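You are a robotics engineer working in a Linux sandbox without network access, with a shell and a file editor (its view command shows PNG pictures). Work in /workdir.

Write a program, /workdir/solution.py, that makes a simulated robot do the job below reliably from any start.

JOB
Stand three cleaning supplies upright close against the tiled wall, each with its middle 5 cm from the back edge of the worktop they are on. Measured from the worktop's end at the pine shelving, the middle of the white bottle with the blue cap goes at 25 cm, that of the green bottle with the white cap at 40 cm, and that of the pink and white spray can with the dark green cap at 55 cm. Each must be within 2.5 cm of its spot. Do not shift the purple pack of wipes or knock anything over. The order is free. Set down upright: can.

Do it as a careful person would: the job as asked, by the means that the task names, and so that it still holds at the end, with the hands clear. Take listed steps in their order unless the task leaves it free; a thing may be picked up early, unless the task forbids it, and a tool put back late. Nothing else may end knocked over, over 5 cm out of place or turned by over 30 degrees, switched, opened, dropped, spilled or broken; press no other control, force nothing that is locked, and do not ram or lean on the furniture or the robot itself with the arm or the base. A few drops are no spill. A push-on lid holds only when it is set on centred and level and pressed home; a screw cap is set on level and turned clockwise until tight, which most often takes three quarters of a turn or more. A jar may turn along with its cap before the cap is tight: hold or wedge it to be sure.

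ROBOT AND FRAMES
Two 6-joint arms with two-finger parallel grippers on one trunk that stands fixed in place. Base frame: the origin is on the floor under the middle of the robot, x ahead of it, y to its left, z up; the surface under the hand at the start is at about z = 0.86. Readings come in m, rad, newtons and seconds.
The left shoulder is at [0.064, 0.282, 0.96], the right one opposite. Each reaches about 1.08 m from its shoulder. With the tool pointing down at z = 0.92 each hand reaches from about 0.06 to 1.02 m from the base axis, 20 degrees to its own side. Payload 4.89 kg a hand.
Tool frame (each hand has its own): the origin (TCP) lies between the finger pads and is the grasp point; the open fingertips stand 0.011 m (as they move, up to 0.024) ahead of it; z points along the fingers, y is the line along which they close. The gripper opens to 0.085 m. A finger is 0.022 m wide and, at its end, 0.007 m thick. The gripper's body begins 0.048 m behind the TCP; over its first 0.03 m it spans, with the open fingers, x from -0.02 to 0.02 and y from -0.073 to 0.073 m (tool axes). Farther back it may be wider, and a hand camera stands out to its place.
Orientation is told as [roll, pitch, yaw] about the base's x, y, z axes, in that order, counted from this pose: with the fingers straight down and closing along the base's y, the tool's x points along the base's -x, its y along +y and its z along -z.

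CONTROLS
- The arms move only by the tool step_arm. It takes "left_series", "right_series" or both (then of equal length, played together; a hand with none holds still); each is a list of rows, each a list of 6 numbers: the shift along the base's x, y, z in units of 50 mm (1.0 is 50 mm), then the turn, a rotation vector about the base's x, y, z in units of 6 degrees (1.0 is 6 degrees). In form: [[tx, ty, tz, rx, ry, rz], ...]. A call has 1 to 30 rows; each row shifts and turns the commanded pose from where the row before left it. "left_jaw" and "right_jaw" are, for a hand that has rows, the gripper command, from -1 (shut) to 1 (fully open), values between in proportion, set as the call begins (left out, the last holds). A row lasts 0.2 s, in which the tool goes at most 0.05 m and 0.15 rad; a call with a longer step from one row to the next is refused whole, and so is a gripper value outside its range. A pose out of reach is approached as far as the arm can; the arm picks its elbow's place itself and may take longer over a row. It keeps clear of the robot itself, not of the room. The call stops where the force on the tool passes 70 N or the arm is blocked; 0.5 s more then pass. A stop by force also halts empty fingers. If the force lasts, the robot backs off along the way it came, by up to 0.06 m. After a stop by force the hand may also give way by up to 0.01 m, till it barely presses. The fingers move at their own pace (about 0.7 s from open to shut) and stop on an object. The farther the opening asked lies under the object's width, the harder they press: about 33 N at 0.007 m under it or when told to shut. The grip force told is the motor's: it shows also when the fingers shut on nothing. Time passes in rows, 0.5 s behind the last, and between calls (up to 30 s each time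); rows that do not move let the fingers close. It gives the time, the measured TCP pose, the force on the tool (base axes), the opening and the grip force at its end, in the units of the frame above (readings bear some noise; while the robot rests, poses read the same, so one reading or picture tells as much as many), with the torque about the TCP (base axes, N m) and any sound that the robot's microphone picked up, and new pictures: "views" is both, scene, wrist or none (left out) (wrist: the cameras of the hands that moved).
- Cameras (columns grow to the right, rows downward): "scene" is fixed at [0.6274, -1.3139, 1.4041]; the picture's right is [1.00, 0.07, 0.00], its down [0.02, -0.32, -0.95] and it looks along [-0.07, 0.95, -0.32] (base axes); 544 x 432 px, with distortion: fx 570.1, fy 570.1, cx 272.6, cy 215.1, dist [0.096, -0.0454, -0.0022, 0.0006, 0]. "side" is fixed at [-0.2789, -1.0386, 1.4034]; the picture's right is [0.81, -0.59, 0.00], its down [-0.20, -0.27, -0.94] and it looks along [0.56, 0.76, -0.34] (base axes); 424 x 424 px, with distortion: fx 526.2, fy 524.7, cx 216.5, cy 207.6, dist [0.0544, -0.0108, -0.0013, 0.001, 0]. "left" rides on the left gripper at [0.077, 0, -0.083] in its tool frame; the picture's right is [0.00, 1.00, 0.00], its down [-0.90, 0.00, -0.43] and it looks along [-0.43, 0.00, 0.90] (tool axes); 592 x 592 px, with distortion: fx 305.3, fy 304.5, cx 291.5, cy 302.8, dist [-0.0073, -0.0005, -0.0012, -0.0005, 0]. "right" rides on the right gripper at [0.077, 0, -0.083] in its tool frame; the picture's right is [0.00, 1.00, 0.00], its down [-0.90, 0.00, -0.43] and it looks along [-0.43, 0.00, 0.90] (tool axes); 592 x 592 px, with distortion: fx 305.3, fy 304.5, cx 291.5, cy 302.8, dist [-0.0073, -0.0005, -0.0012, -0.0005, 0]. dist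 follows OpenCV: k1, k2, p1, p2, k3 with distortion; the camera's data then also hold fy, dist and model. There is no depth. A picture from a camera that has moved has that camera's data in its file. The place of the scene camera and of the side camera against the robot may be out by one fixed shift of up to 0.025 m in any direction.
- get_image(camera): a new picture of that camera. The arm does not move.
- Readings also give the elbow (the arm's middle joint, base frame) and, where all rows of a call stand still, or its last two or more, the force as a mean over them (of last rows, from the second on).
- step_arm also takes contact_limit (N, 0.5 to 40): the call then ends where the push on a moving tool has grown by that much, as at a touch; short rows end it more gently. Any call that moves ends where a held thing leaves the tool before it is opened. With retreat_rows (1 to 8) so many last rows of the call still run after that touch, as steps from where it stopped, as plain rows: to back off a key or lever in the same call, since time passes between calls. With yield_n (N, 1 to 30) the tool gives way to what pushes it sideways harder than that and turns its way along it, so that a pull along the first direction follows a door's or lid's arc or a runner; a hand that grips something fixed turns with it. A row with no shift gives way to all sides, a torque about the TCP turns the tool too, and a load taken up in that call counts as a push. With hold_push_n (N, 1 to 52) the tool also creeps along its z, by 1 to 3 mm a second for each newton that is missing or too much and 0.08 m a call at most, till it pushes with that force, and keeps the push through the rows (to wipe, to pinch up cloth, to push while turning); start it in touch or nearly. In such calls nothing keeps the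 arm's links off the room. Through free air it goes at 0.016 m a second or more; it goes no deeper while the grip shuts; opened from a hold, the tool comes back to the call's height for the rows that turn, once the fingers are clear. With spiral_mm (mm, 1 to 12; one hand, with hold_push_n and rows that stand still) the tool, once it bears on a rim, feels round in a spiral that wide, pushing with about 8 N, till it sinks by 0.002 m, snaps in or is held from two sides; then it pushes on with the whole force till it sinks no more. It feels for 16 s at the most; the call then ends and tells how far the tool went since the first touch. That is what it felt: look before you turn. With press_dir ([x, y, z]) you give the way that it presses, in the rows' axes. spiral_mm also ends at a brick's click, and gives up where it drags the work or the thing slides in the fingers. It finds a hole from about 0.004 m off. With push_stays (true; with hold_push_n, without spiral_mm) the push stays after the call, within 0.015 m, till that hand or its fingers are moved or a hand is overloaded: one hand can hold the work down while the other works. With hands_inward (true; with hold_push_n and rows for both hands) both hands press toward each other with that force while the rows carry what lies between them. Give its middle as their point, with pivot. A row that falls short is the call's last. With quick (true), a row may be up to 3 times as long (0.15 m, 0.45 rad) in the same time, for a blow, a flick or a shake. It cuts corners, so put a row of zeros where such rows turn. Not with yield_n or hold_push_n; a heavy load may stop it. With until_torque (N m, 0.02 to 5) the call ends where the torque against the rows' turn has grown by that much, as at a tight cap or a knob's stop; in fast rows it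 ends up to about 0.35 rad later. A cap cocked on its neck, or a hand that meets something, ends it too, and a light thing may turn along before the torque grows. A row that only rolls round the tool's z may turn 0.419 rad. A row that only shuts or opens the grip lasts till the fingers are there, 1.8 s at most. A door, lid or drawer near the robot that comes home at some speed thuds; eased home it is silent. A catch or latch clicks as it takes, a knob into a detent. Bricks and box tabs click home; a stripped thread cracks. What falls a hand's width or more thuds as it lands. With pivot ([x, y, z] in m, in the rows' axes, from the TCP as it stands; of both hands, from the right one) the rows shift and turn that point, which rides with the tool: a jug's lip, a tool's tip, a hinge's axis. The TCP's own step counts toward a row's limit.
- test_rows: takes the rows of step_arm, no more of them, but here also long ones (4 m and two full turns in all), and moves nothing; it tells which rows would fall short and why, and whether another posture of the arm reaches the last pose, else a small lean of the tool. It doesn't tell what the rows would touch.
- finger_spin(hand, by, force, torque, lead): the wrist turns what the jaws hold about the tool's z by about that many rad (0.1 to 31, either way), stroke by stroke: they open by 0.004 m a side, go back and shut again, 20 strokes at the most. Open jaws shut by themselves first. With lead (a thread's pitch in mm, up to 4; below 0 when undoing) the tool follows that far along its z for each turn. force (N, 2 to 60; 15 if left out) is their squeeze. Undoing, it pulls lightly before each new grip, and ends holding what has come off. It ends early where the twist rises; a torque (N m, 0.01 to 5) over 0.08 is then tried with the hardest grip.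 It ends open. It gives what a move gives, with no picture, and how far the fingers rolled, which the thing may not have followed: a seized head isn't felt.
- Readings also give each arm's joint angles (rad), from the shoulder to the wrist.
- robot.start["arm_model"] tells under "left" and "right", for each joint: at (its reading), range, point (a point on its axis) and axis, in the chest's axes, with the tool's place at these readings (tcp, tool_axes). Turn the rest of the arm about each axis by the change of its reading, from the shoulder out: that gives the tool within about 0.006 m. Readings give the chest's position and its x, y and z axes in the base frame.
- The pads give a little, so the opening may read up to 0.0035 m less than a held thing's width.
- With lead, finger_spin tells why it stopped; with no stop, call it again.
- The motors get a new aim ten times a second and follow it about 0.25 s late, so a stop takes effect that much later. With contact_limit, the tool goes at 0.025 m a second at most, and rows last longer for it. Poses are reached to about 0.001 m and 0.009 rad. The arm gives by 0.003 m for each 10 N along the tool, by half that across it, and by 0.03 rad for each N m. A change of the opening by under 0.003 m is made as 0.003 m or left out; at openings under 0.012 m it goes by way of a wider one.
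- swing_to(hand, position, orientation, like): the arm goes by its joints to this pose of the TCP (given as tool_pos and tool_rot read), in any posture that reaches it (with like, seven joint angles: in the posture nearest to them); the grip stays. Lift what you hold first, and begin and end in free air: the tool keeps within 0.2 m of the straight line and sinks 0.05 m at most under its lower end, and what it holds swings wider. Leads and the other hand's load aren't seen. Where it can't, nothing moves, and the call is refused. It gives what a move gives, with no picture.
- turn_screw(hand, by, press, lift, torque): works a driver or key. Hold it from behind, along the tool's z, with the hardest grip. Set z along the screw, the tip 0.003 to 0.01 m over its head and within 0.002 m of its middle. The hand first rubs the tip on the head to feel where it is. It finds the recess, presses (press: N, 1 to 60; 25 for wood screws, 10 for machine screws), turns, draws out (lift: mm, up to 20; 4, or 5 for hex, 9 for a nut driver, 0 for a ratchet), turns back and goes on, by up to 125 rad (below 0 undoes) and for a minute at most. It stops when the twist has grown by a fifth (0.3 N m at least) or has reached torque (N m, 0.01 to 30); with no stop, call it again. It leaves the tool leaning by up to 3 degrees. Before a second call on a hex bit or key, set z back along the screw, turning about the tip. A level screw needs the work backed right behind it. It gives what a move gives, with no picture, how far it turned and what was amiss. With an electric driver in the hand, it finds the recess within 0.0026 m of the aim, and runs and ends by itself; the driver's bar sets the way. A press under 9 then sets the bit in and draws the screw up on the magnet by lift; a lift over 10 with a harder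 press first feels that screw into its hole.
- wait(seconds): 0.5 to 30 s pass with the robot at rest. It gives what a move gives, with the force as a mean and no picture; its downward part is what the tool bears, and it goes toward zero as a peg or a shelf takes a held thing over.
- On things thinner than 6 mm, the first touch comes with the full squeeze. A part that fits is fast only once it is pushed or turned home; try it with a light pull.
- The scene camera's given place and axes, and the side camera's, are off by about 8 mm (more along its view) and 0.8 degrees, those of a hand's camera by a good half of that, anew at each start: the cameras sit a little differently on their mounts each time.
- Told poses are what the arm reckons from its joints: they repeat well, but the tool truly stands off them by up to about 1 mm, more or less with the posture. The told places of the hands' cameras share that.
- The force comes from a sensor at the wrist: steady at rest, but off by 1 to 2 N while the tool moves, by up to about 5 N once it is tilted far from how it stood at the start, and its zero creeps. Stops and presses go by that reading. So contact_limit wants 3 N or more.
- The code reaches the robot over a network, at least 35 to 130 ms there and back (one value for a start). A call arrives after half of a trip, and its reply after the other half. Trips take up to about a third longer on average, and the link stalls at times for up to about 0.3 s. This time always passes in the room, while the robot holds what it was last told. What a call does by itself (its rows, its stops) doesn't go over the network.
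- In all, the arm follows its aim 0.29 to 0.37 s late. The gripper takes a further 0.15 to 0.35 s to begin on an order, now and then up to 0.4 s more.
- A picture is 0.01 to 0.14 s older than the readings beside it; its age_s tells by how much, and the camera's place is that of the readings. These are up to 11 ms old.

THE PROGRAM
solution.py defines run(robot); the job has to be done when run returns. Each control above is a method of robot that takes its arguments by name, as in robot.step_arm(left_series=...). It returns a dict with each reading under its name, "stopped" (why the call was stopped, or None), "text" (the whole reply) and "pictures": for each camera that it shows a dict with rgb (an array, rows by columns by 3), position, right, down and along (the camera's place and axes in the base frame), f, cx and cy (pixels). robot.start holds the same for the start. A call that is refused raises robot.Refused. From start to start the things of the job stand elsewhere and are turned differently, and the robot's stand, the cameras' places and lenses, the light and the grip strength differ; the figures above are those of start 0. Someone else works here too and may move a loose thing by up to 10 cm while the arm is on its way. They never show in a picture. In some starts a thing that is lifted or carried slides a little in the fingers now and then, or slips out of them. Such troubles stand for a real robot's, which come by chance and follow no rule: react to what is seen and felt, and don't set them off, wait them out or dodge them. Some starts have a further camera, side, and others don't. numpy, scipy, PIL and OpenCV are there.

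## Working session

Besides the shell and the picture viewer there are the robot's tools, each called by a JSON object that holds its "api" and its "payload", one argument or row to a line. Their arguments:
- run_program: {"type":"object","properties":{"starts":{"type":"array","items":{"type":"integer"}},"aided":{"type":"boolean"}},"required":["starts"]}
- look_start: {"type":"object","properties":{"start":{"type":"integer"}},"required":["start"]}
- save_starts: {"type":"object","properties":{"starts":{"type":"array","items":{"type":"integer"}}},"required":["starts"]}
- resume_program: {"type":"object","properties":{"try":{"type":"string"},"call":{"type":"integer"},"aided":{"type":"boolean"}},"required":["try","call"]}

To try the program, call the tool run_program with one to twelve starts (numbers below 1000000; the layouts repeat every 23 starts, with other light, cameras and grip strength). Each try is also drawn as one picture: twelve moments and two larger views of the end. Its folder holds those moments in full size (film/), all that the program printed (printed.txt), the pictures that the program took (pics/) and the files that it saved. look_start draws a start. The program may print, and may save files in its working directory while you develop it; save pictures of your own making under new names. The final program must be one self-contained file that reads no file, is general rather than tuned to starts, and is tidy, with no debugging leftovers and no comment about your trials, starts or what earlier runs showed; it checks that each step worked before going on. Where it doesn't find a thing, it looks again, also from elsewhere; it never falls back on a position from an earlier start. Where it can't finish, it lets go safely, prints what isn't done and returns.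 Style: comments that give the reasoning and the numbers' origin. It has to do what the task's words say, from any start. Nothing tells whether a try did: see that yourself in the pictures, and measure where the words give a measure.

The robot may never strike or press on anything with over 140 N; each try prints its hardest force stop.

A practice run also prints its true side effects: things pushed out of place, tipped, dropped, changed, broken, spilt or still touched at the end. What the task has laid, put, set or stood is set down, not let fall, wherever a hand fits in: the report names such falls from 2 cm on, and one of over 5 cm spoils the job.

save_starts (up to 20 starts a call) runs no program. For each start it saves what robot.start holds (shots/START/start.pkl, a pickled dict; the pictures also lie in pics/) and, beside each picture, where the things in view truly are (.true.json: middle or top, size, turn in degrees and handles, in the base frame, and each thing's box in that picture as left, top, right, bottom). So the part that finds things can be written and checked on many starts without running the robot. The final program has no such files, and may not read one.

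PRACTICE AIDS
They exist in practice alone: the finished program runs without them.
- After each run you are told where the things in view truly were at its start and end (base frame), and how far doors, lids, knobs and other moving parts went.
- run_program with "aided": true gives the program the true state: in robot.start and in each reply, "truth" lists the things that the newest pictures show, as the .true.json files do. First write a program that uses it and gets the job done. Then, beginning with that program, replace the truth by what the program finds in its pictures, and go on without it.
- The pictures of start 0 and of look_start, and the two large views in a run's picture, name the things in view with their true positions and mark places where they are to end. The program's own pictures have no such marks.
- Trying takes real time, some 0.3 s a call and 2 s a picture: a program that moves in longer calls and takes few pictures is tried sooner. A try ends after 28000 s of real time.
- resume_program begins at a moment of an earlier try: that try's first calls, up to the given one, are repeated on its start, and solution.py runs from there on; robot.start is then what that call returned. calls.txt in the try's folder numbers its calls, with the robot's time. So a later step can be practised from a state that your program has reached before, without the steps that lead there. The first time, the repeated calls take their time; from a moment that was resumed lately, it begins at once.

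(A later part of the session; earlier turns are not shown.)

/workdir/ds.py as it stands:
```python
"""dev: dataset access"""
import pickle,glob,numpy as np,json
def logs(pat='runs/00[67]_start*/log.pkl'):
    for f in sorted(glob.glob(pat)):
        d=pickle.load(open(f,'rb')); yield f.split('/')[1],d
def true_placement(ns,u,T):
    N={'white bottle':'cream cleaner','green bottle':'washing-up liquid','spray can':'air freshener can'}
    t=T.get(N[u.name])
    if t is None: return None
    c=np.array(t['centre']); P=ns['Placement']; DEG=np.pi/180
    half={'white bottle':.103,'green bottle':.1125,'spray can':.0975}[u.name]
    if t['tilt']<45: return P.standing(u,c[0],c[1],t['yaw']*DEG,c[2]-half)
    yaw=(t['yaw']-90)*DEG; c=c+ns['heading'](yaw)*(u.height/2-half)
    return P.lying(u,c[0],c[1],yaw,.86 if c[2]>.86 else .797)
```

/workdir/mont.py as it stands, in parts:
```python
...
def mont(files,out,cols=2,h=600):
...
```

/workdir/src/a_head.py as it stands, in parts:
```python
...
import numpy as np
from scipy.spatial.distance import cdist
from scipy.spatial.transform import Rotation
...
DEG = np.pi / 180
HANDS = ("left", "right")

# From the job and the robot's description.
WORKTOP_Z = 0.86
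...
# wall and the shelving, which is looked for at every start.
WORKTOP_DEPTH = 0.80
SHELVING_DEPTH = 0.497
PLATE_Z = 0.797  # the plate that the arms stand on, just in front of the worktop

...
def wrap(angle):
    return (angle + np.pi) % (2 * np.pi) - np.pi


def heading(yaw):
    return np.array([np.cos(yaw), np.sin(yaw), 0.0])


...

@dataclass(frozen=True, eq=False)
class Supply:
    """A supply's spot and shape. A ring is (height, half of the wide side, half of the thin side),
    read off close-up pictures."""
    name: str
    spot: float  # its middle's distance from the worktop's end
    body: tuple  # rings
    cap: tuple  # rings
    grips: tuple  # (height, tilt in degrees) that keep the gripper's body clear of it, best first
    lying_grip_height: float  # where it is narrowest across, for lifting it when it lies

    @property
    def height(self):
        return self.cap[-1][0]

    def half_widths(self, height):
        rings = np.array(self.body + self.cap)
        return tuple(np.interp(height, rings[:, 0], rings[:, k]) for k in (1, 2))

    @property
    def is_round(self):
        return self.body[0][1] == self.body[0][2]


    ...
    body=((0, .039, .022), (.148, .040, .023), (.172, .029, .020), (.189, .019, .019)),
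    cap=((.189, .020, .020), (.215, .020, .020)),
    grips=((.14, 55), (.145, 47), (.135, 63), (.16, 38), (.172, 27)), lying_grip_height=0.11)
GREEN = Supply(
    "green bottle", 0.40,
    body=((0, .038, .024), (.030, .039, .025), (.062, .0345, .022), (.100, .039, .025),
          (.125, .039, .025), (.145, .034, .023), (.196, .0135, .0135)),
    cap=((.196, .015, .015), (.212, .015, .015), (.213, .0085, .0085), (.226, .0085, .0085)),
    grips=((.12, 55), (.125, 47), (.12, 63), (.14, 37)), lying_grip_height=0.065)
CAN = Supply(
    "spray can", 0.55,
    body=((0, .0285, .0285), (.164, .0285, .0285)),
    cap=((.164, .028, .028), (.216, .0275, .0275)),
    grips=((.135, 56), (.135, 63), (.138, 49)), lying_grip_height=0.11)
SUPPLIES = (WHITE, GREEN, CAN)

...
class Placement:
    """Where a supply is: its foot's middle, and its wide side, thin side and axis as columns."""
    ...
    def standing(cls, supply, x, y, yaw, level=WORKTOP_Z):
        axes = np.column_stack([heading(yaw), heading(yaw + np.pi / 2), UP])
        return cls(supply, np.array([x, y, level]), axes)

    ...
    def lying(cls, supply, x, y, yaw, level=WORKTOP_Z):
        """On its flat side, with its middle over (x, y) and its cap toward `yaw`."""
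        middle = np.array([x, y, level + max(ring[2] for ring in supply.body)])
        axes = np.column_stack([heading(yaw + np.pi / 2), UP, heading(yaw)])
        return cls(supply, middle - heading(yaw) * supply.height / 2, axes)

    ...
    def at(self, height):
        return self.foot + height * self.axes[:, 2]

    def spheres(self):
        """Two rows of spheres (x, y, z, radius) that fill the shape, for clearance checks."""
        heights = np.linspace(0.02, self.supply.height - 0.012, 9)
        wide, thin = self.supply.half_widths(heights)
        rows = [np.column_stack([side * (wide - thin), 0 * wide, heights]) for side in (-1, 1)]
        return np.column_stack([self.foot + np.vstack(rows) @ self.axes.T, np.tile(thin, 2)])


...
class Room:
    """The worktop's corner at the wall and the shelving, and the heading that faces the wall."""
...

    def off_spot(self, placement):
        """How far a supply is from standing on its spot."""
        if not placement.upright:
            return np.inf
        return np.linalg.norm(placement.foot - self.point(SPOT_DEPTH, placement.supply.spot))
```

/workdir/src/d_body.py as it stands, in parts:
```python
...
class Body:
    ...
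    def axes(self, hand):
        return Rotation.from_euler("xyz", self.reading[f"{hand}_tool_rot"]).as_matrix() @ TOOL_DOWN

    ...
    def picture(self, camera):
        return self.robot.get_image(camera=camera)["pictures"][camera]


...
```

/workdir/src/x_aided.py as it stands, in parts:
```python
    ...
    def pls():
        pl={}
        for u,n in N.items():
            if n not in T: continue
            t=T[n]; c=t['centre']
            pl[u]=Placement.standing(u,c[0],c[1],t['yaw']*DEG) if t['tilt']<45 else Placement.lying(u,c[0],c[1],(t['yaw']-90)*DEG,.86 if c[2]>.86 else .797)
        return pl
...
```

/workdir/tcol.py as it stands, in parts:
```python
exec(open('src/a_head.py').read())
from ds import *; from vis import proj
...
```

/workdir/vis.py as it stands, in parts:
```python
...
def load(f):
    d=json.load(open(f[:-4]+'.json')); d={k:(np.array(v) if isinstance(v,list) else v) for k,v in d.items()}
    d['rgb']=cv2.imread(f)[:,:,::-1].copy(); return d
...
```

View /workdir/pics/a.png

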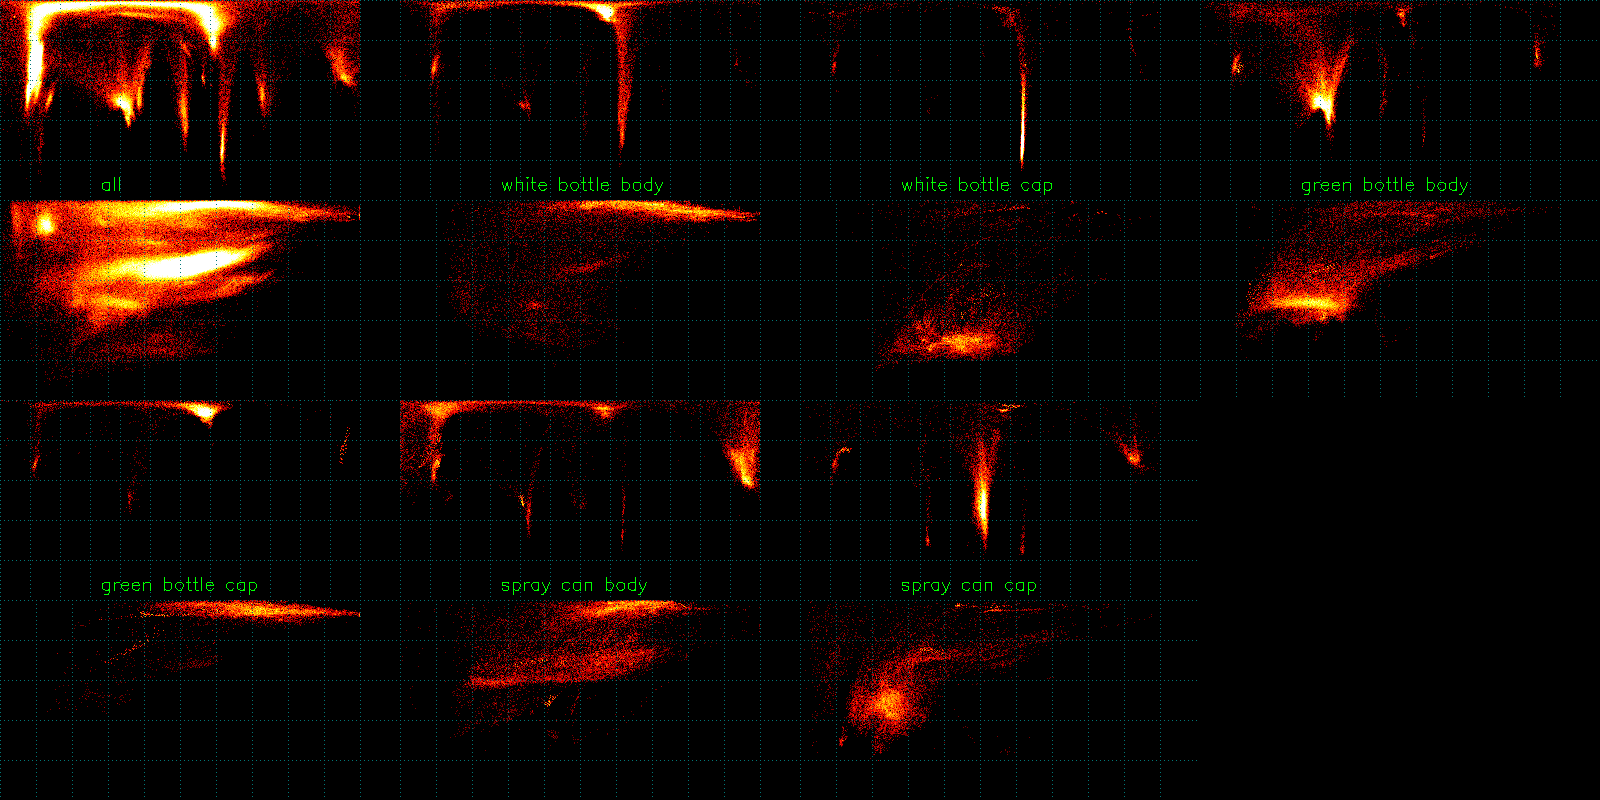

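```bash
cd /workdir && python3 - <<'EOF'
import re
s=open('src/a_head.py').read()
s=s.replace("from scipy.spatial.distance import cdist","from scipy.optimize import minimize\nfrom scipy.spatial.distance import cdist")
s=s.replace("""    cap: tuple  # rings
""","""    cap: tuple  # rings
    body_colours: tuple
    cap_colours: tuple
    telltale: tuple  # the colour that gives it away, and the height of that colour's middle
""")
s=s.replace("""    cap=((.189, .020, .020), (.215, .020, .020)),
""","""    cap=((.189, .020, .020), (.215, .020, .020)),
    body_colours=("white", "blue"), cap_colours=("blue",), telltale=("blue", .203),
""")
s=s.replace("""(.226, .0085, .0085)),
""","""(.226, .0085, .0085)),
    body_colours=("green",), cap_colours=("white",), telltale=("green", .11),
""")
s=s.replace("""    cap=((.164, .028, .028), (.216, .0275, .0275)),
""","""    cap=((.164, .028, .028), (.216, .0275, .0275)),
    body_colours=("pink", "white"), cap_colours=("teal",), telltale=("teal", .19),
""")
open('src/a_head.py','w').write(s)
EOF
cat > src/b_see.py <<'EOF'


# ---------------------------------------------------------------------------------------------
# Seeing
# ---------------------------------------------------------------------------------------------

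# The worktop's colour under neutral light. It fills much of every picture, so scaling a picture
# to it takes out the camera's brightness and colour cast.
WOOD_RGB = np.array([0.53, 0.455, 0.353], np.float32)
# (hue, its half range in degrees, least saturation), from the histograms of such pictures
HUES = {"green": (117, 20, 0.22), "teal": (183, 14, 0.25), "blue": (223, 10, 0.30),
        "pink": (340, 18, 0.16), "wood": (35, 14, 0.17)}
FINGERS_ROW = 0.56  # the gripper shows only below this share of a picture's height


def ramp(value, zero, one):
    return np.clip((value - zero) / (one - zero), 0, 1)


class View:
    """A hand camera's picture as maps of how much each pixel is of each colour. The maps hold NaN
    where the black gripper hides the room."""

    def __init__(self, picture):
        self.position = np.array(picture["position"])
        self.axes = np.column_stack([picture[key] for key in ("right", "down", "along")])
        self.focal = np.array([picture["f"], picture.get("fy", picture["f"])])
        self.centre = np.array([picture["cx"], picture["cy"]])
        self.distortion = np.array(picture.get("dist", np.zeros(5)))

        rgb = cv2.GaussianBlur(np.asarray(picture["rgb"], np.float32), (0, 0), 0.7) + 1
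        red, green, blue = np.moveaxis(rgb, -1, 0)
        wooden = (red > 50) & (abs(green / red - 0.87) < 0.11) & (abs(blue / red - 0.63) < 0.18)
        rgb *= WOOD_RGB / np.median(rgb[wooden], axis=0) if wooden.mean() > 0.01 else 1 / 255
        hue, saturation, value = np.moveaxis(cv2.cvtColor(rgb, cv2.COLOR_RGB2HSV), -1, 0)
        self.maps = {"white": ramp(saturation, 0.24, 0.12) * ramp(value, 0.22, 0.32), "light": np.log(value)}
        for name, (middle, half, least) in HUES.items():
            self.maps[name] = (ramp(abs((hue - middle + 180) % 360 - 180), half + 10, half)
                               * ramp(saturation, least - 0.06, least + 0.06) * ramp(value, 0.08, 0.13))
        black = ((value < 0.25) & (saturation < 0.3)).astype(np.uint8)
        black[:int(FINGERS_ROW * len(black))] = 0
        hidden = cv2.dilate(cv2.morphologyEx(black, cv2.MORPH_OPEN, np.ones((9, 9))), np.ones((15, 15)))
        for image in self.maps.values():
            image[hidden > 0] = np.nan

    def project(self, points):
        local = (points - self.position) @ self.axes
        flat = np.clip(local[..., :2] / np.maximum(local[..., 2:], 1e-3), -3, 3)
        k1, k2, p1, p2, _ = self.distortion
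        square = np.minimum((flat ** 2).sum(-1, keepdims=True), 2.5)  # the model holds only in the picture
        bent = flat * (1 + k1 * square + k2 * square ** 2 + 2 * flat @ [[p2], [p1]]) + square * [p2, p1]
        return (bent * self.focal + self.centre).astype(np.float32)

    def cast(self, pixel, z):
        """Where a pixel's ray meets the level z. The slight distortion is left to the fit."""
        ray = self.axes @ np.r_[(pixel - self.centre) / self.focal, 1]
        return self.position + ray * (z - self.position[2]) / min(ray[2], -1e-3)

    def sample(self, name, pixels):
        """A map's values at a grid of pixels, NaN outside the picture."""
        return cv2.remap(self.maps[name], pixels.astype(np.float32), None, cv2.INTER_LINEAR,
                         borderValue=np.nan)

    def outlines(self, placement, count=48):
        """For the body and the cap: its colours, points round its outline, and outward normals."""
        supply = placement.supply
        for rings, colours in ((supply.body, supply.body_colours), (supply.cap, supply.cap_colours)):
            hull = cv2.convexHull(self.project(placement.surface(rings)))[:, 0]
            edges = np.roll(hull, -1, axis=0) - hull
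            lengths = np.hypot(*edges.T) + 1e-6
            ends = np.cumsum(lengths)
            stations = (np.arange(count) + 0.5) / count * ends[-1]
            edge = np.searchsorted(ends, stations)
            ways = edges[edge] / lengths[edge, None]
            points = hull[edge] + ways * (stations - ends[edge] + lengths[edge])[:, None]
            yield colours, points, ways[:, ::-1] * [1, -1]

    def contrast(self, placement, reach):
        """How much of the outline has the supply's colours inside and not outside, looking `reach`
        to both sides. Hidden parts count as none."""
        distance = np.linalg.norm(placement.at(0.1) - self.position)
        offsets = np.array([-1, -0.6, -0.25, 0.25, 0.6, 1]) * max(reach * self.focal[0] / distance, 2)
        shares = []
        for colours, points, normals in self.outlines(placement):
            pixels = points[:, None] + offsets[:, None] * normals[:, None]
            steps = [self.sample(name, pixels) @ np.repeat([1 / 3, -1 / 3], 3) for name in colours]
            shares.append(np.nan_to_num(np.maximum(steps, 0).sum(axis=0)).mean())
        return 0.65 * shares[0] + 0.35 * shares[1]  # the body's outline is the longer one

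    def filling(self, placement):
        """For the body and the cap: the shares of its picture that have its colours and that are in sight."""
        shares = []
        for colours, points, _ in self.outlines(placement):
            middle = points.mean(axis=0)
            pixels = middle + np.array([0.3, 0.6, 0.8])[:, None] * (points - middle)[:, None]
            match = sum(self.sample(name, pixels) for name in colours)
            shares.append((np.nan_to_num(match).mean(), np.isfinite(match).mean()))
        return np.array(shares)


def fit(views, build, start, units, reaches=(0.012, 0.005, 0.002)):
    """The numbers near `start` for which the placement build(*numbers) suits the pictures best.
    `units` are steps in them that each move the outline by about 0.01 m."""
    numbers, units = np.array(start, float), np.array(units)
    for reach in reaches:
        misfit = lambda x: -sum(view.contrast(build(*(x * units)), reach) for view in views)
        simplex = numbers / units + np.vstack([0 * units, np.eye(len(units))]) * reach / 0.01
        options = {"initial_simplex": simplex, "xatol": 10 * reach, "fatol": 1, "maxfev": 50 * len(units)}
        numbers = units * minimize(misfit, simplex[0], method="Nelder-Mead", options=options).x
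    return numbers


def refit(views, placement, turn=True, **options):
    """The placement, moved on its surface to where the pictures show it."""
    supply = placement.supply
    kind = Placement.standing if placement.upright else Placement.lying
    middle = placement.at(supply.height / 2)
    level = WORKTOP_Z if middle[2] > WORKTOP_Z else PLATE_Z
    build = lambda x, y, yaw=placement.yaw: kind(supply, x, y, yaw, level)
    count = 3 if turn and not (placement.upright and supply.is_round) else 2
    units = [0.01, 0.01, (30 if placement.upright else 8) * DEG]
    return build(*fit(views, build, [*middle[:2], placement.yaw][:count], units[:count], **options))


def likeness(views, placement):
    """From 0 to 1: how well the pictures bear out that the supply is there."""
    fillings = np.array([view.filling(placement) for view in views])
    coloured, in_sight = fillings.sum(axis=0).T
    if in_sight.min() < 0.4:
        return 0.0
    outline = sum(view.contrast(placement, 0.007) for view in views) / (in_sight @ [0.65, 0.35])
    return outline * np.sqrt(np.prod(coloured / in_sight))


def guesses(view, supply, room):
    """Placements that would explain a patch of the supply's telltale colour."""
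    colour, height = supply.telltale
    _, _, stats, centres = cv2.connectedComponentsWithStats((view.maps[colour] > 0.5).astype(np.uint8))
    for patch in np.argsort(-stats[1:, cv2.CC_STAT_AREA])[:8] + 1:
        if stats[patch, cv2.CC_STAT_AREA] < 40:
            break
        x, y, _ = view.cast(centres[patch], WORKTOP_Z + height)
        found = [Placement.standing(supply, x, y, room.yaw + turn * DEG) for turn in (0, 45, 90, 135)]
        for level, yaw in itertools.product((WORKTOP_Z, PLATE_Z), np.arange(0, 360, 15) * DEG):
            x, y, _ = view.cast(centres[patch], level + 0.025) + (supply.height / 2 - height) * heading(yaw)
            found.append(Placement.lying(supply, x, y, yaw, level))
        yield from filter(room.bears, found)


def find(views, supply, room):
    """The supply's most likely placement and its likeness."""
    ranked = sorted(((view.contrast(guess, 0.015), guess) for view in views
                     for guess in guesses(view, supply, room)), key=lambda entry: -entry[0])[:40]
    ranked = sorted((guess for _, guess in ranked), key=lambda g: -sum(v.contrast(g, 0.015) for v in views))
    # The best few of both kinds, since a standing and a lying supply can look alike from one place.
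    picked = [g for g in ranked if g.upright][:3] + [g for g in ranked if not g.upright][:3]
    fitted = [refit(views, guess) for guess in picked]
    return max(((p, likeness(views, p)) for p in fitted if room.bears(p)), key=lambda entry: entry[1],
               default=(None, 0.0))
EOF
python3 - <<'EOF'
s=open('/workdir/src/a_head.py').read()
s=s.replace('''    def spheres(self):
''','''    def surface(self, rings):
        """Points round each of the rings."""
        local = np.array(rings)[:, None, [1, 2, 0]] * UNIT_RING
        return self.foot + local.reshape(-1, 3) @ self.axes.T

    def spheres(self):
''')
s=s.replace('''HANDS = ("left", "right")
''','''UNIT_RING = np.array([(np.cos(a), np.sin(a), 1) for a in np.arange(0, 360, 15) * DEG])
HANDS = ("left", "right")
''')
s=s.replace('''    def off_spot(self''','''    def bears(self, placement):
        """Whether there is something under a supply's middle at its level."""
        middle = placement.at(placement.supply.height / 2)
        depth, along, height = self.local(middle)
        if height > 0:
            return 0.01 < depth < WORKTOP_DEPTH and 0 < along < WORKTOP_LENGTH
        return depth > WORKTOP_DEPTH and abs(middle[0]) < 0.2 and abs(middle[1]) < 0.45

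    def off_spot(self''')
s=s.replace("WORKTOP_DEPTH = 0.80\n","WORKTOP_DEPTH = 0.80\nWORKTOP_LENGTH = 1.30\n")
open('/workdir/src/a_head.py','w').write(s)
EOF
cat > tfind.py <<'EOF'
import sys,time
exec(open('src/a_head.py').read()+open('src/b_see.py').read())
from ds import *
for name,d in logs(*sys.argv[1:]):
    L=d['log']; room=Room(*d['room'],0); t0=time.time()
    views=[View(l['pic']) for l in L[:4]]; tv=time.time()-t0
    for u in SUPPLIES:
        t0=time.time(); p,q=find(views,u,room); tp=true_placement(globals(),u,L[3]['truth'])
        print(name[4:],u.name[:5],'q %.2f'%q,'up' if p.upright else 'LYING',((p.foot-tp.foot)*1e3).round(),'yaw %d'%(wrap(2*(p.yaw-tp.yaw))/2/DEG),'true q %.2f'%likeness(views,tp),'%.1fs %.1f'%(time.time()-t0,tv))
EOF
python3 tfind.py
```

```text
start0 white q 0.60 up [1. 1. 0.] yaw -20 true q 0.55 0.7s 0.1
start0 green q 0.48 up [0. 3. 1.] yaw 9 true q 0.42 0.7s 0.1
start0 spray q 0.37 up [-1. -1.  1.] yaw -22 true q 0.36 0.5s 0.1
start1 white q 0.61 up [-2. -1.  0.] yaw -14 true q 0.49 0.7s 0.1
start1 green q 0.10 LYING [  47. -383.   26.] yaw -16 true q 0.41 0.7s 0.1
start1 spray q 0.29 up [ 5. -0.  1.] yaw 47 true q 0.31 0.5s 0.1
start10 white q 0.65 up [ 5. -3.  0.] yaw 15 true q 0.41 0.7s 0.1
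start10 green q 0.33 up [-3. -3.  1.] yaw -6 true q 0.22 0.7s 0.1
start10 spray q 0.20 up [-4.  0.  1.] yaw -74 true q 0.20 0.5s 0.1
start2 white q 0.61 up [-2. -2.  0.] yaw -10 true q 0.50 0.7s 0.1
start2 green q 0.39 up [-4.  6.  1.] yaw -5 true q 0.22 0.7s 0.1
start2 spray q 0.32 up [-5. -0.  1.] yaw -25 true q 0.21 0.5s 0.1
start4 white q 0.60 up [0. 1. 0.] yaw 8 true q 0.56 0.7s 0.1
start4 green q 0.38 up [ 1. -8.  1.] yaw 0 true q 0.35 0.8s 0.1
start4 spray q 0.25 up [  7. -12.   1.] yaw 63 true q 0.21 0.6s 0.1
start5 white q 0.59 up [ 1. -5.  0.] yaw -11 true q 0.37 0.7s 0.1
start5 green q 0.10 LYING [ 242. -453.   26.] yaw -89 true q 0.26 0.7s 0.1
start5 spray q 0.21 up [ 3. -2.  1.] yaw -71 true q 0.19 0.6s 0.1
start6 white q 0.63 up [-7. -4.  0.] yaw 13 true q 0.30 0.7s 0.1
start6 green q 0.53 up [-7. -4.  1.] yaw 2 true q 0.21 0.7s 0.1
start6 spray q 0.24 up [-5.  1.  1.] yaw 63 true q 0.19 0.6s 0.1
start7 white q 0.57 up [-1. -4.  0.] yaw 11 true q 0.41 0.7s 0.1
start7 green q 0.48 up [-3. -4.  1.] yaw -11 true q 0.28 0.7s 0.1
start7 spray q 0.25 up [-0.  2.  1.] yaw -79 true q 0.27 0.5s 0.1
start8 white q 0.53 up [-1.  6.  0.] yaw 10 true q 0.36 0.7s 0.1
start8 green q 0.32 up [-3.  6.  1.] yaw -5 true q 0.20 0.7s 0.1
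start8 spray q 0.39 up [11. -3.  1.] yaw 51 true q 0.16 0.5s 0.1
```

```bash
cd /workdir && cat > draw.py <<'EOF'
import cv2,numpy as np
def crop(view,pic,pls,size=300,margin=25):
    pts=np.vstack([p for _,p,_ in view.outlines(pls[0])]); c=(pts.min(0)+pts.max(0))/2; r=min(max((pts.max(0)-pts.min(0)).max()/2+margin,40),320)
    c=np.clip(c,0,592); k=size/2/r; M=np.array([[k,0,size/2-k*c[0]],[0,k,size/2-k*c[1]]])
    im=cv2.warpAffine(pic['rgb'][:,:,::-1],M,(size,size),flags=cv2.INTER_CUBIC)
    hid=cv2.warpAffine(np.isnan(view.maps['white']).astype('u1'),M,(size,size))>0; im[hid]=im[hid]//2+np.array([60,0,60],'u1')
    for pl,col in zip(pls,[(0,255,255),(0,0,255),(255,255,0)]):
        if pl is None: continue
        for _,p,n in view.outlines(pl):
            q=np.clip(p@M[:,:2].T+M[:,2],-5000,5000); cv2.polylines(im,[(q*8).astype('i4')],True,col,1,cv2.LINE_AA,3)
    return im
EOF
cat > tshow.py <<'EOF'
import sys,time
exec(open('src/a_head.py').read()+open('src/b_see.py').read())
from ds import *; from draw import crop; from mont import mont
ims=[]
for name,d in logs(sys.argv[1]):
    L=d['log']; room=Room(*d['room'],0)
    views=[View(l['pic']) for l in L[:4]]
    for u in SUPPLIES:
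        p,q=find(views,u,room); tp=true_placement(globals(),u,L[3]['truth'])
        ims+=[crop(v,l['pic'],[tp,p]) for v,l in zip(views,L)]
mont(ims,'pics/a.png',4,300)
EOF
python3 tshow.py 'runs/007_start[4]/log.pkl'
```

```text
(no output)
```

View /workdir/pics/a.png

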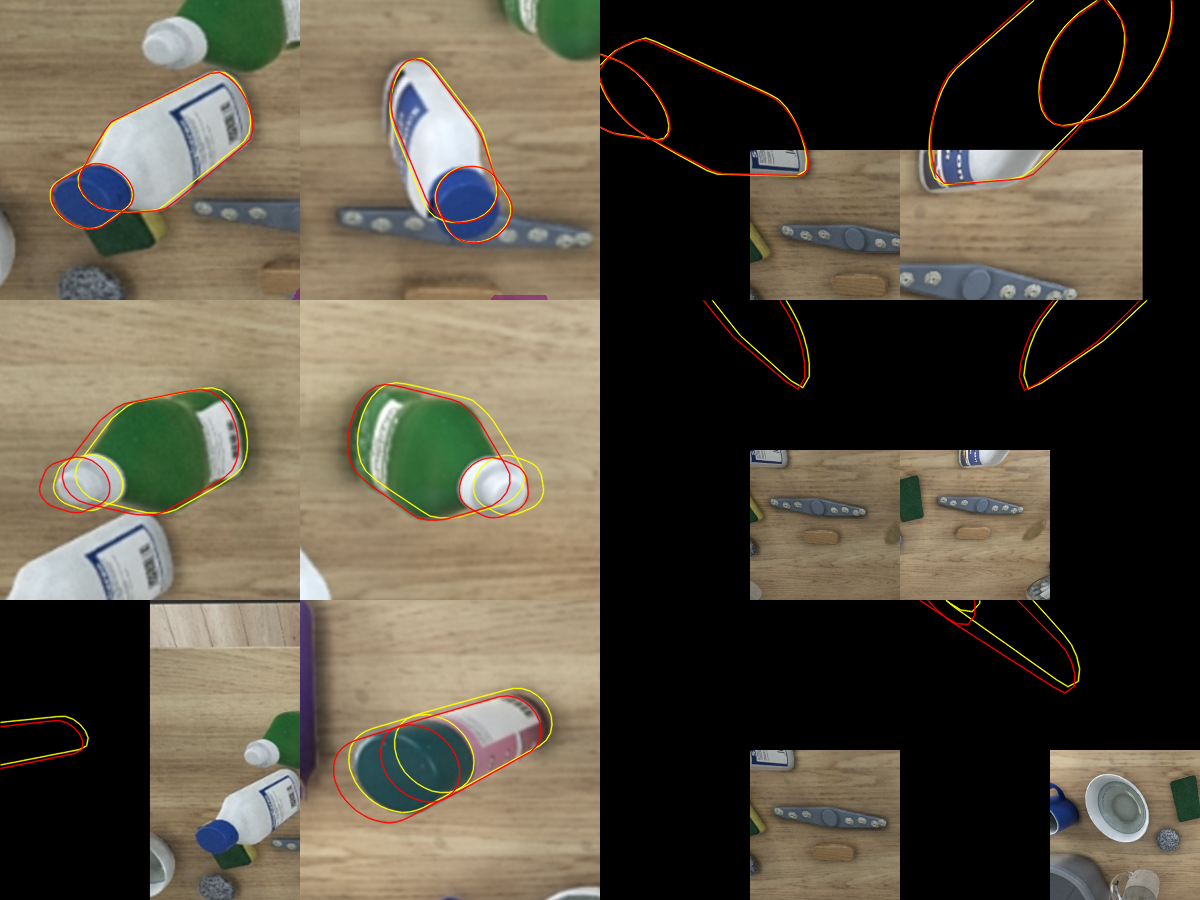

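```bash
cd /workdir && python3 - <<'EOF'
s=open('src/a_head.py').read()
s=s.replace("""    body_colours: tuple
    cap_colours: tuple
""","""    colours: tuple  # all but white, which each of them has
    cap_colour: str
""")
s=s.replace('body_colours=("white", "blue"), cap_colours=("blue",)','colours=("blue",), cap_colour="blue"')
s=s.replace('body_colours=("green",), cap_colours=("white",)','colours=("green",), cap_colour="white"')
s=s.replace('body_colours=("pink", "white"), cap_colours=("teal",)','colours=("pink", "teal"), cap_colour="teal"')
open('src/a_head.py','w').write(s)
s=open('src/b_see.py').read()
s=s.replace('''        black = ((value''','''        # White counts for less, so that a coloured part still stands out against the white tiles.
        for supply in SUPPLIES:
            coloured = sum(self.maps[name] for name in supply.colours)
            self.maps[supply] = np.minimum(coloured + WHITE_WEIGHT * self.maps["white"], 1)
        black = ((value''')
s=s.replace("FINGERS_ROW =","WHITE_WEIGHT = 0.65\nFINGERS_ROW =")
s=s.replace('''for rings, colours in ((supply.body, supply.body_colours), (supply.cap, supply.cap_colours)):''','''for rings, colours in ((supply.body, supply), (supply.cap, supply.cap_colour)):''')
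s=s.replace('''            steps = [self.sample(name, pixels) @ np.repeat([1 / 3, -1 / 3], 3) for name in colours]
            shares.append(np.nan_to_num(np.maximum(steps, 0).sum(axis=0)).mean())''','''            steps = self.sample(colours, pixels) @ np.repeat([1 / 3, -1 / 3], 3)
            shares.append(np.nansum(steps) / len(steps))''')
s=s.replace('''            match = sum(self.sample(name, pixels) for name in colours)
''','''            match = np.minimum(self.sample(colours, pixels) / WHITE_WEIGHT, 1)
''')
a=s.index("    ranked = sorted(((view.contrast"); b=s.index("    # The best few")
s=s[:a]+'''    ranked = sorted((guess for view in views for guess in guesses(view, supply, room)),
                    key=lambda guess: -sum(view.contrast(guess, 0.015) for view in views))
'''+s[b:]
open('src/b_see.py','w').write(s)
EOF
python3 tfind.py
```

```text
start0 white q 0.48 up [1. 1. 0.] yaw -20 true q 0.44 0.7s 0.2
start0 green q 0.61 up [-0.  3.  1.] yaw 7 true q 0.53 0.8s 0.2
start0 spray q 0.41 up [-1. -1.  1.] yaw -22 true q 0.40 0.5s 0.2
start1 white q 0.49 up [-2. -1.  0.] yaw -14 true q 0.40 0.7s 0.2
start1 green q 0.64 up [-1. -3.  1.] yaw 2 true q 0.52 0.8s 0.2
start1 spray q 0.41 up [ 6. -1.  1.] yaw 47 true q 0.36 0.5s 0.2
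start10 white q 0.50 up [ 5. -2.  0.] yaw 8 true q 0.29 0.7s 0.1
start10 green q 0.41 up [-3. -3.  1.] yaw 11 true q 0.29 0.8s 0.1
start10 spray q 0.29 up [-3.  0.  1.] yaw -74 true q 0.28 0.6s 0.1
start2 white q 0.47 up [-2. -2.  0.] yaw -10 true q 0.37 0.7s 0.1
start2 green q 0.42 up [-3.  6.  1.] yaw -2 true q 0.27 0.8s 0.1
start2 spray q 0.33 up [-5. -0.  1.] yaw -25 true q 0.24 0.5s 0.1
start4 white q 0.46 up [0. 1. 0.] yaw 8 true q 0.43 0.7s 0.1
start4 green q 0.44 up [-0.  1.  1.] yaw -5 true q 0.45 0.8s 0.1
start4 spray q 0.31 up [ 13. -33.   1.] yaw 63 true q 0.25 0.6s 0.1
start5 white q 0.45 up [ 1. -5.  0.] yaw -11 true q 0.27 0.7s 0.1
start5 green q 0.67 up [ 2. -5.  1.] yaw -3 true q 0.37 0.8s 0.1
start5 spray q 0.31 up [ 2. -2.  1.] yaw -71 true q 0.31 0.5s 0.1
start6 white q 0.50 up [-7. -4.  0.] yaw 12 true q 0.21 0.7s 0.1
start6 green q 0.62 up [-7. -4.  1.] yaw 3 true q 0.27 0.7s 0.1
start6 spray q 0.31 up [-5.  1.  1.] yaw 63 true q 0.25 0.5s 0.1
start7 white q 0.44 up [-1. -5.  0.] yaw 11 true q 0.31 0.7s 0.1
start7 green q 0.57 up [-3. -4.  1.] yaw -12 true q 0.36 0.8s 0.1
start7 spray q 0.32 up [-0.  2.  1.] yaw -79 true q 0.33 0.5s 0.1
start8 white q 0.41 up [-1.  5.  0.] yaw 0 true q 0.28 0.6s 0.1
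start8 green q 0.40 up [-3.  7.  1.] yaw -23 true q 0.24 0.8s 0.1
start8 spray q 0.45 up [11. -3.  1.] yaw 51 true q 0.19 0.4s 0.1
```

```bash
cd /workdir && cat > tmaps.py <<'EOF'
import sys,time
exec(open('src/a_head.py').read()+open('src/b_see.py').read())
from ds import *; from draw import crop; from mont import mont
ims=[]
for spec in sys.argv[1:]:
    run,i,k=spec.split(':'); d=pickle.load(open(glob.glob(f'runs/*{run}/log.pkl')[-1],'rb')); l=d['log'][int(i)]; u=SUPPLIES[int(k)]
    v=View(l['pic']); tp=true_placement(globals(),u,l['truth'])
    ims.append(crop(v,l['pic'],[tp],400)); 
    m=np.dstack([np.nan_to_num(v.maps[u.cap_colour]),np.nan_to_num(v.maps[u]),np.nan_to_num(v.maps[u])])
    ims.append(crop(v,{'rgb':(m*255).astype('u1')},[tp],400))
mont(ims,'pics/a.png',4,400)
EOF
python3 tmaps.py start4:1:2 start10:1:2 start8:0:1 start0:0:0 start1:26:2 start1:21:2
```

```text
(no output)
```

View /workdir/pics/a.png

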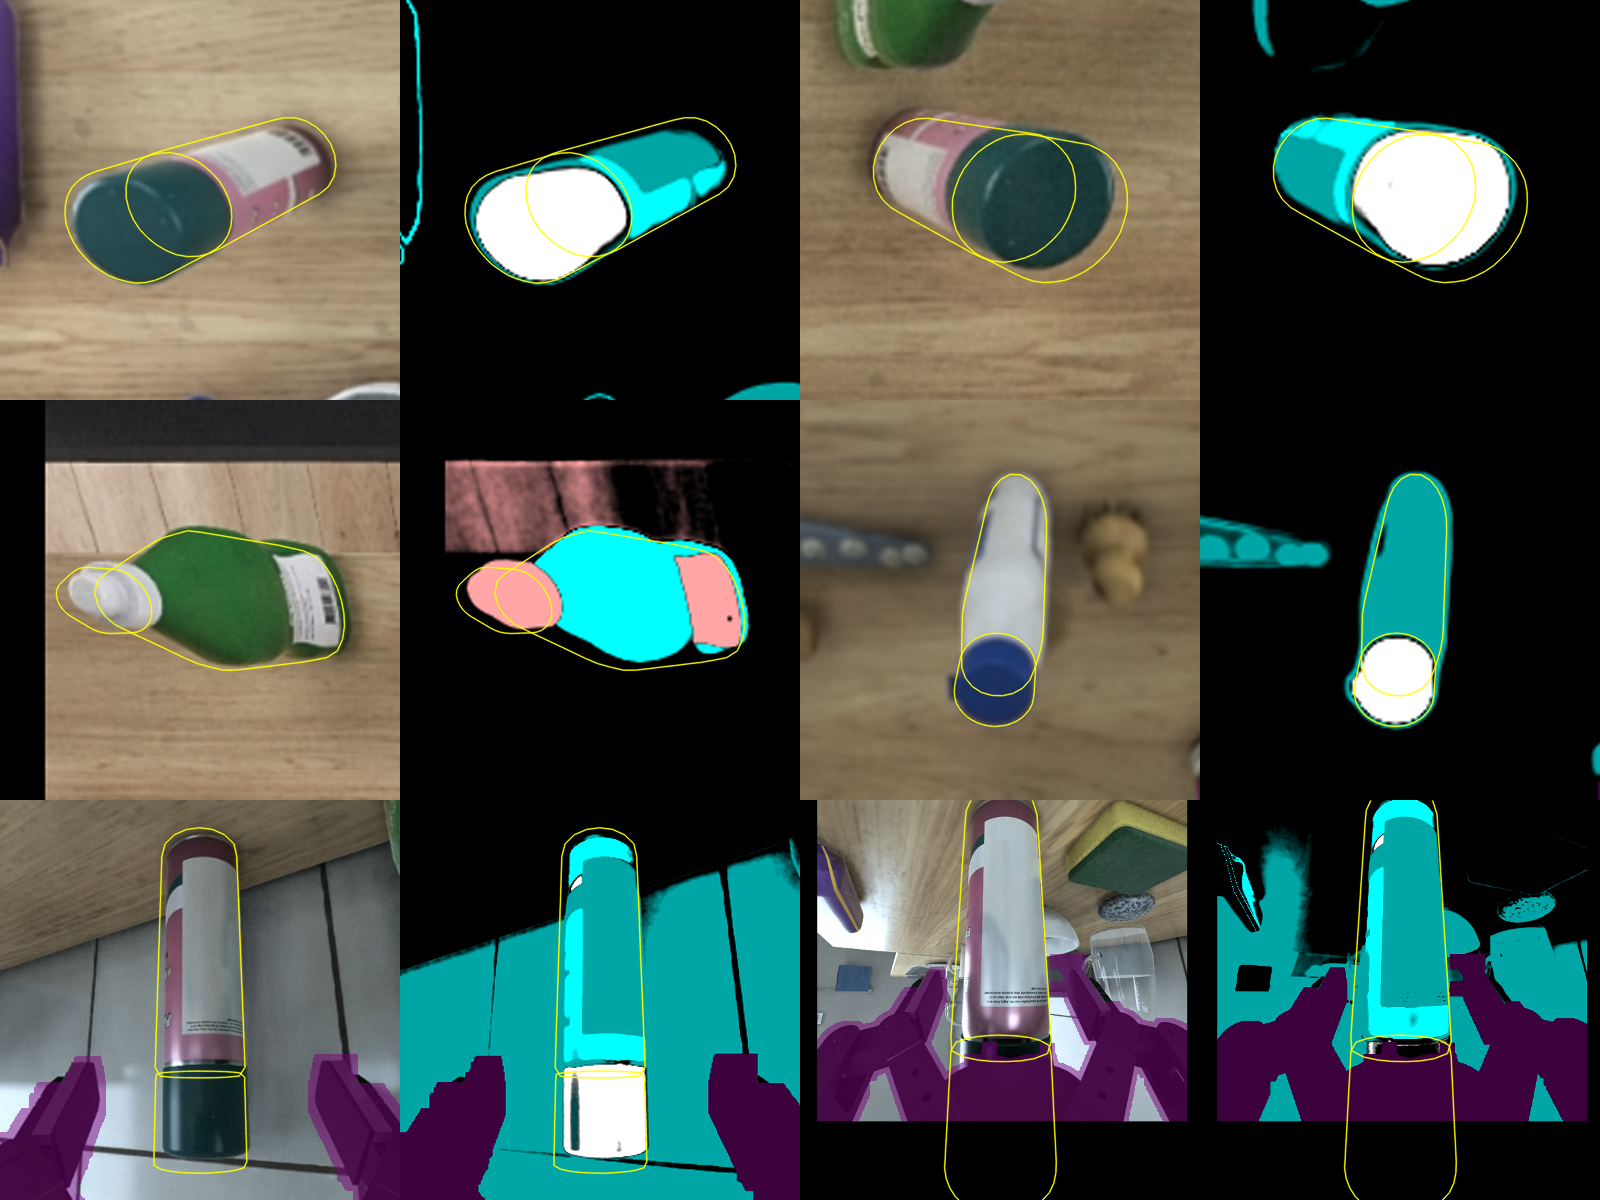

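```bash
cd /workdir && sed -i 's/"pink": (340, 18, 0.16)/"pink": (346, 22, 0.16)/' src/b_see.py && cat > tshape.py <<'EOF'
import sys,time
exec(open('src/a_head.py').read()+open('src/b_see.py').read())
from ds import *
k=int(sys.argv[1]); u=SUPPLIES[k]; nm=['cream cleaner','washing-up liquid','air freshener can'][k]
# per (run,hand): camera correction fitted jointly is replaced by a free 3D shift of the supply per view
data=[]
for name,d in logs():
    for l in d['log']:
        if l['tag'] not in('survey','near','park','over','back','up','around') or nm not in l['seen']: continue
        tp=true_placement(globals(),u,l['truth']); 
        if abs(tp.foot[2]-.86)>.004: continue
        v=View(l['pic']); f=v.filling(tp)
        if f[0,1]>.85 and f[0,0]>.75 and v.contrast(tp,.007)>.2:
            v.maps={n:v.maps[n] for n in (u,u.cap_colour)}; data.append((v,tp,l['tag']))
print(len(data))
data=data[::max(len(data)//45,1)]
body0,cap0=np.array(u.body),np.array(u.cap)
def setshape(z):
    global UNIT_RING
    n=2+z[0]*.3; a=np.arange(0,360,15)*DEG; r=(abs(np.cos(a))**n+abs(np.sin(a))**n)**(-1/n)
    b=body0.copy(); c=cap0.copy()
    b[:,1]+=z[1]*1e-3; b[:,2]+=(z[1] if k==2 else z[2])*1e-3; c[:,1:]+=z[3]*1e-3; c[-1,0]+=z[4]*2e-3; c[0,0]+=z[5]*2e-3; b[-1,0]+=z[5]*2e-3
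    object.__setattr__(u,'body',tuple(map(tuple,b))); object.__setattr__(u,'cap',tuple(map(tuple,c)))
    ring=np.column_stack([r*np.cos(a),r*np.sin(a),1+0*a]); 
    def surface(self,rings):
        R=ring if (rings is u.body and k<2) else UNIT_RING
        return self.foot+(np.array(rings)[:,None,[1,2,0]]*R).reshape(-1,3)@self.axes.T
    Placement.surface=surface
z=np.zeros(6)
for it in range(3):
    setshape(z)
    pls=[]
    for v,tp,_ in data:
        b=lambda x,y:replace(tp,foot=np.array([x,y,tp.foot[2]]))
        pls.append(b(*fit([v],b,tp.foot[:2],[.01,.01],(.005,.003))))
    def cost(z):
        setshape(z); return -np.mean([v.contrast(p,.003) for (v,_,_),p in zip(data,pls)])
    c0=cost(z); r=minimize(cost,z,method='Powell',options=dict(xtol=.1,ftol=1e-3,maxfev=400)); z=r.x
    print(round(c0,3),round(r.fun,3),z.round(2))
for tag in('survey','near','park','over','around','back','up'):
    e=np.array([(p.foot-tp.foot)[:2]*1e3 for (v,tp,t),p in zip(data,pls) if t==tag])
    if len(e): print(tag,len(e),e.mean(0).round(1),e.std(0).round(1),abs(e).max(0).round(1))
EOF
for k in 0 1 2; do python3 tshape.py $k; done
```

```text
63
-0.337 -0.405 [ 3.38 -0.19  0.18 -0.51 -0.32  0.33]
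-0.443 -0.449 [ 3.57 -0.16  0.27 -0.42 -0.8   0.62]
-0.453 -0.453 [ 3.57 -0.15  0.28 -0.43 -0.8   0.69]
survey 12 [-0.2 -1. ] [3.5 3.8] [7.4 6.8]
near 2 [-1.3  0. ] [0.9 2.3] [2.1 2.3]
park 13 [ 1.  -4.4] [3.3 4.5] [ 5.9 10.2]
over 14 [ 1.7 -1.2] [5.9 4.9] [14.3 13.4]
around 6 [-0.1 -1.8] [3.2 1.4] [5.4 3.3]
back 7 [ 3.5 -0.2] [5.8 2.9] [11.   5.2]
up 9 [-0.5 -2.1] [5.5 3.7] [8.7 8.1]
56
-0.342 -0.378 [ 2.71 -2.56 -2.24  0.4  -0.36 -0.12]
-0.397 -0.399 [ 2.61 -2.64 -2.38  0.45 -0.46 -0.24]
-0.4 -0.4 [ 2.58 -2.76 -2.47  0.49 -0.54 -0.28]
survey 15 [-0.4 -0.8] [3.1 5.1] [ 5.8 10.6]
near 1 [-7.1 -3.8] [0. 0.] [7.1 3.8]
park 9 [ 0.1 -3. ] [3.6 2.6] [5.7 6.2]
over 7 [4.8 2. ] [11.5  7.7] [27. 20.]
around 5 [ 5.3 -1.4] [11.7  2.7] [28.1  6.1]
back 9 [0.8 0.2] [4.6 2.2] [8.5 3.7]
up 10 [-1.4  0.2] [4.3 1.7] [8.6 2.7]
59
-0.362 -0.412 [ 0.   -0.34  0.   -1.27 -3.93 -1.55]
-0.442 -0.447 [ 0.   -0.61  0.   -1.57 -3.75 -1.83]
-0.448 -0.449 [ 0.   -0.77  0.   -1.63 -3.71 -1.86]
survey 13 [ 1.7 -2.4] [3.4 4.4] [ 9.  11.9]
park 19 [2.7 0.5] [6.8 5.9] [23.6  9.9]
over 4 [-0.5 -1.5] [1.6 0.9] [2.2 2.7]
around 7 [ 2.4 -0.3] [5.7 3.7] [12.4  6.4]
back 8 [ 2.9 -1.9] [4.8 4.6] [10.1  8. ]
up 8 [ 2.8 -2. ] [5.1 4.8] [11.2  8.3]
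```

```bash
cd /workdir && python3 - <<'EOF'
s=open('src/a_head.py').read()
s=s.replace("""UNIT_RING = np.array([(np.cos(a), np.sin(a), 1) for a in np.arange(0, 360, 15) * DEG])
""","")
s=s.replace('''        """Points round each of the rings."""
        local = np.array(rings)[:, None, [1, 2, 0]] * UNIT_RING
        return self.foot + local.reshape(-1, 3) @ self.axes.T
''','''        """Points round each of the rings."""
        local = np.array([(OVAL if wide > thin else CIRCLE) * (wide, thin, height)
                          for height, wide, thin in rings])
        return self.foot + local.reshape(-1, 3) @ self.axes.T
''')
s=s.replace('''@dataclass(frozen=True, eq=False)
class Supply:''','''CIRCLE = np.array([(np.cos(a), np.sin(a), 1) for a in np.arange(0, 360, 15) * DEG])
OVAL = np.sign(CIRCLE) * abs(CIRCLE) ** 0.7  # the bottles' cross-section is boxier than an ellipse


@dataclass(frozen=True, eq=False)
class Supply:''')
s=s.replace("""    body=((0, .038, .024), (.030, .039, .025), (.062, .0345, .022), (.100, .039, .025),
          (.125, .039, .025), (.145, .034, .023), (.196, .0135, .0135)),""","""    body=((0, .036, .0225), (.030, .037, .0235), (.062, .0345, .022), (.100, .038, .024),
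          (.125, .038, .024), (.145, .033, .022), (.196, .0135, .0135)),""")
s=s.replace("""    body=((0, .0285, .0285), (.164, .0285, .0285)),
    cap=((.164, .028, .028), (.216, .0275, .0275)),""","""    body=((0, .028, .028), (.162, .028, .028)),
    cap=((.162, .027, .027), (.208, .026, .026), (.214, .020, .020)),""")
open('src/a_head.py','w').write(s)
EOF
cat > ttrack.py <<'EOF'
import sys,time
exec(open('src/a_head.py').read()+open('src/b_see.py').read())
from ds import *; from draw import crop; from mont import mont
ims=[]; E={}; rng=np.random.default_rng(0)
for name,d in logs(*sys.argv[1:]):
    for i,l in enumerate(d['log']):
        if l['tag'] not in('over','around','back','up'): continue
        u=[s for s in SUPPLIES if s.name==l['supply']][0]
        tp=true_placement(globals(),u,l['truth']); v=View(l['pic'])
        p=refit([v],replace(tp,foot=tp.foot+np.r_[rng.normal(0,.006,2),0]),turn=False)
        e=(p.foot-tp.foot)*1e3; e=np.array([e@heading(l['pose'][4]),e@heading(l['pose'][4]+np.pi/2)]); E.setdefault((l['tag'],u.name),[]).append([*e,likeness([v],p)])
        if np.linalg.norm(e)>10:
            im=crop(v,l['pic'],[tp,p]); cv2.putText(im,'%s %d %s %d %d'%(name[4:],i,l['tag'],*e),(5,20),0,.55,(255,255,255),2); ims.append(im)
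for k in sorted(E): e=np.array(E[k]); print(k,len(e),e[:,:2].mean(0).round(1),e[:,:2].std(0).round(1),abs(e[:,:2]).max(0).round(1),'like',np.sort(e[:,2]).round(2)[[0,1,-1]])
mont(ims,'pics/a.png',5,300)
EOF
python3 ttrack.py; python3 tfind.py
```

```text
('around', 'green bottle') 9 [1.1 0.1] [5.5 2.7] [9.3 4.4] like [0. 0. 0.]
('around', 'spray can') 9 [1.7 0.3] [6.5 2.3] [9.9 3.8] like [0. 0. 0.]
('around', 'white bottle') 9 [ 0.5 -0.8] [4.2 2.7] [8.1 5.2] like [0.   0.   0.54]
('back', 'green bottle') 9 [ 1.7 -0.4] [5.8 2.5] [10.6  5.2] like [0.22 0.23 0.35]
('back', 'spray can') 8 [3.5 0.1] [6.  2.4] [11.9  3.4] like [0.35 0.37 0.47]
('back', 'white bottle') 7 [ 6.5 -1.5] [9.  2.3] [22.6  3.7] like [0.29 0.38 0.46]
('over', 'green bottle') 9 [-0.4  0.1] [5.2 2.4] [10.5  4.5] like [0.   0.   0.74]
('over', 'spray can') 9 [0.3 0.4] [5.5 2.4] [10.4  3.8] like [0.53 0.58 0.66]
('over', 'white bottle') 9 [ 1.5 -0.9] [4.1 2.8] [8.2 5.2] like [0.54 0.6  0.66]
('up', 'green bottle') 9 [-0.4 -0.2] [7.7 2.8] [12.9  5.4] like [0.25 0.26 0.38]
('up', 'spray can') 8 [ 3.1 -0.4] [6.5 2.3] [12.5  3.5] like [0.45 0.49 0.62]
('up', 'white bottle') 7 [ 2.3 -1.2] [4.6 2.7] [8.9 4.3] like [0.47 0.48 0.52]
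start0 white q 0.52 up [1. 1. 0.] yaw 1 true q 0.49 0.6s 0.1
start0 green q 0.60 up [0. 3. 1.] yaw 8 true q 0.53 0.7s 0.1
start0 spray q 0.45 up [-1. -2.  1.] yaw -22 true q 0.43 0.5s 0.1
start1 white q 0.50 up [-2. -2.  0.] yaw -3 true q 0.44 0.6s 0.1
start1 green q 0.63 up [-1. -3.  1.] yaw -4 true q 0.52 0.6s 0.1
start1 spray q 0.52 up [ 3. -1.  1.] yaw 47 true q 0.48 0.4s 0.1
start10 white q 0.55 up [ 5. -2.  0.] yaw 2 true q 0.31 0.7s 0.1
start10 green q 0.42 up [-3. -3.  1.] yaw 7 true q 0.30 0.8s 0.1
start10 spray q 0.34 up [ 5. -2.  1.] yaw -74 true q 0.29 0.5s 0.1
start2 white q 0.51 up [-2. -2.  0.] yaw 0 true q 0.40 0.6s 0.1
start2 green q 0.45 up [-4.  6.  1.] yaw 5 true q 0.28 0.8s 0.1
start2 spray q 0.35 up [-7.  2.  1.] yaw -25 true q 0.25 0.5s 0.1
start4 white q 0.51 up [ 2. -4.  0.] yaw 0 true q 0.45 0.7s 0.1
start4 green q 0.46 up [-0.  1.  1.] yaw -14 true q 0.46 0.8s 0.1
start4 spray q 0.53 up [ 3. -4.  1.] yaw 63 true q 0.36 0.4s 0.1
start5 white q 0.49 up [ 1. -5.  0.] yaw -2 true q 0.25 0.6s 0.1
start5 green q 0.11 LYING [ 240. -454.   25.] yaw 89 true q 0.35 0.7s 0.1
start5 spray q 0.44 up [ 1. -2.  1.] yaw -71 true q 0.40 0.4s 0.1
start6 white q 0.57 up [-7. -3.  0.] yaw 0 true q 0.20 0.6s 0.1
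start6 green q 0.62 up [-7. -4.  1.] yaw -1 true q 0.28 0.7s 0.1
start6 spray q 0.35 up [-9. -1.  1.] yaw 63 true q 0.28 0.5s 0.1
start7 white q 0.50 up [-3. -2.  0.] yaw 2 true q 0.31 0.6s 0.1
start7 green q 0.59 up [-3. -4.  1.] yaw -19 true q 0.35 0.7s 0.1
start7 spray q 0.46 up [-2. -0.  1.] yaw -79 true q 0.41 0.4s 0.1
start8 white q 0.46 up [-1.  6.  0.] yaw 1 true q 0.28 0.6s 0.1
start8 green q 0.39 up [-3.  6.  1.] yaw -15 true q 0.23 0.8s 0.1
start8 spray q 0.69 up [ 9. -1.  1.] yaw 51 true q 0.16 0.5s 0.1
```

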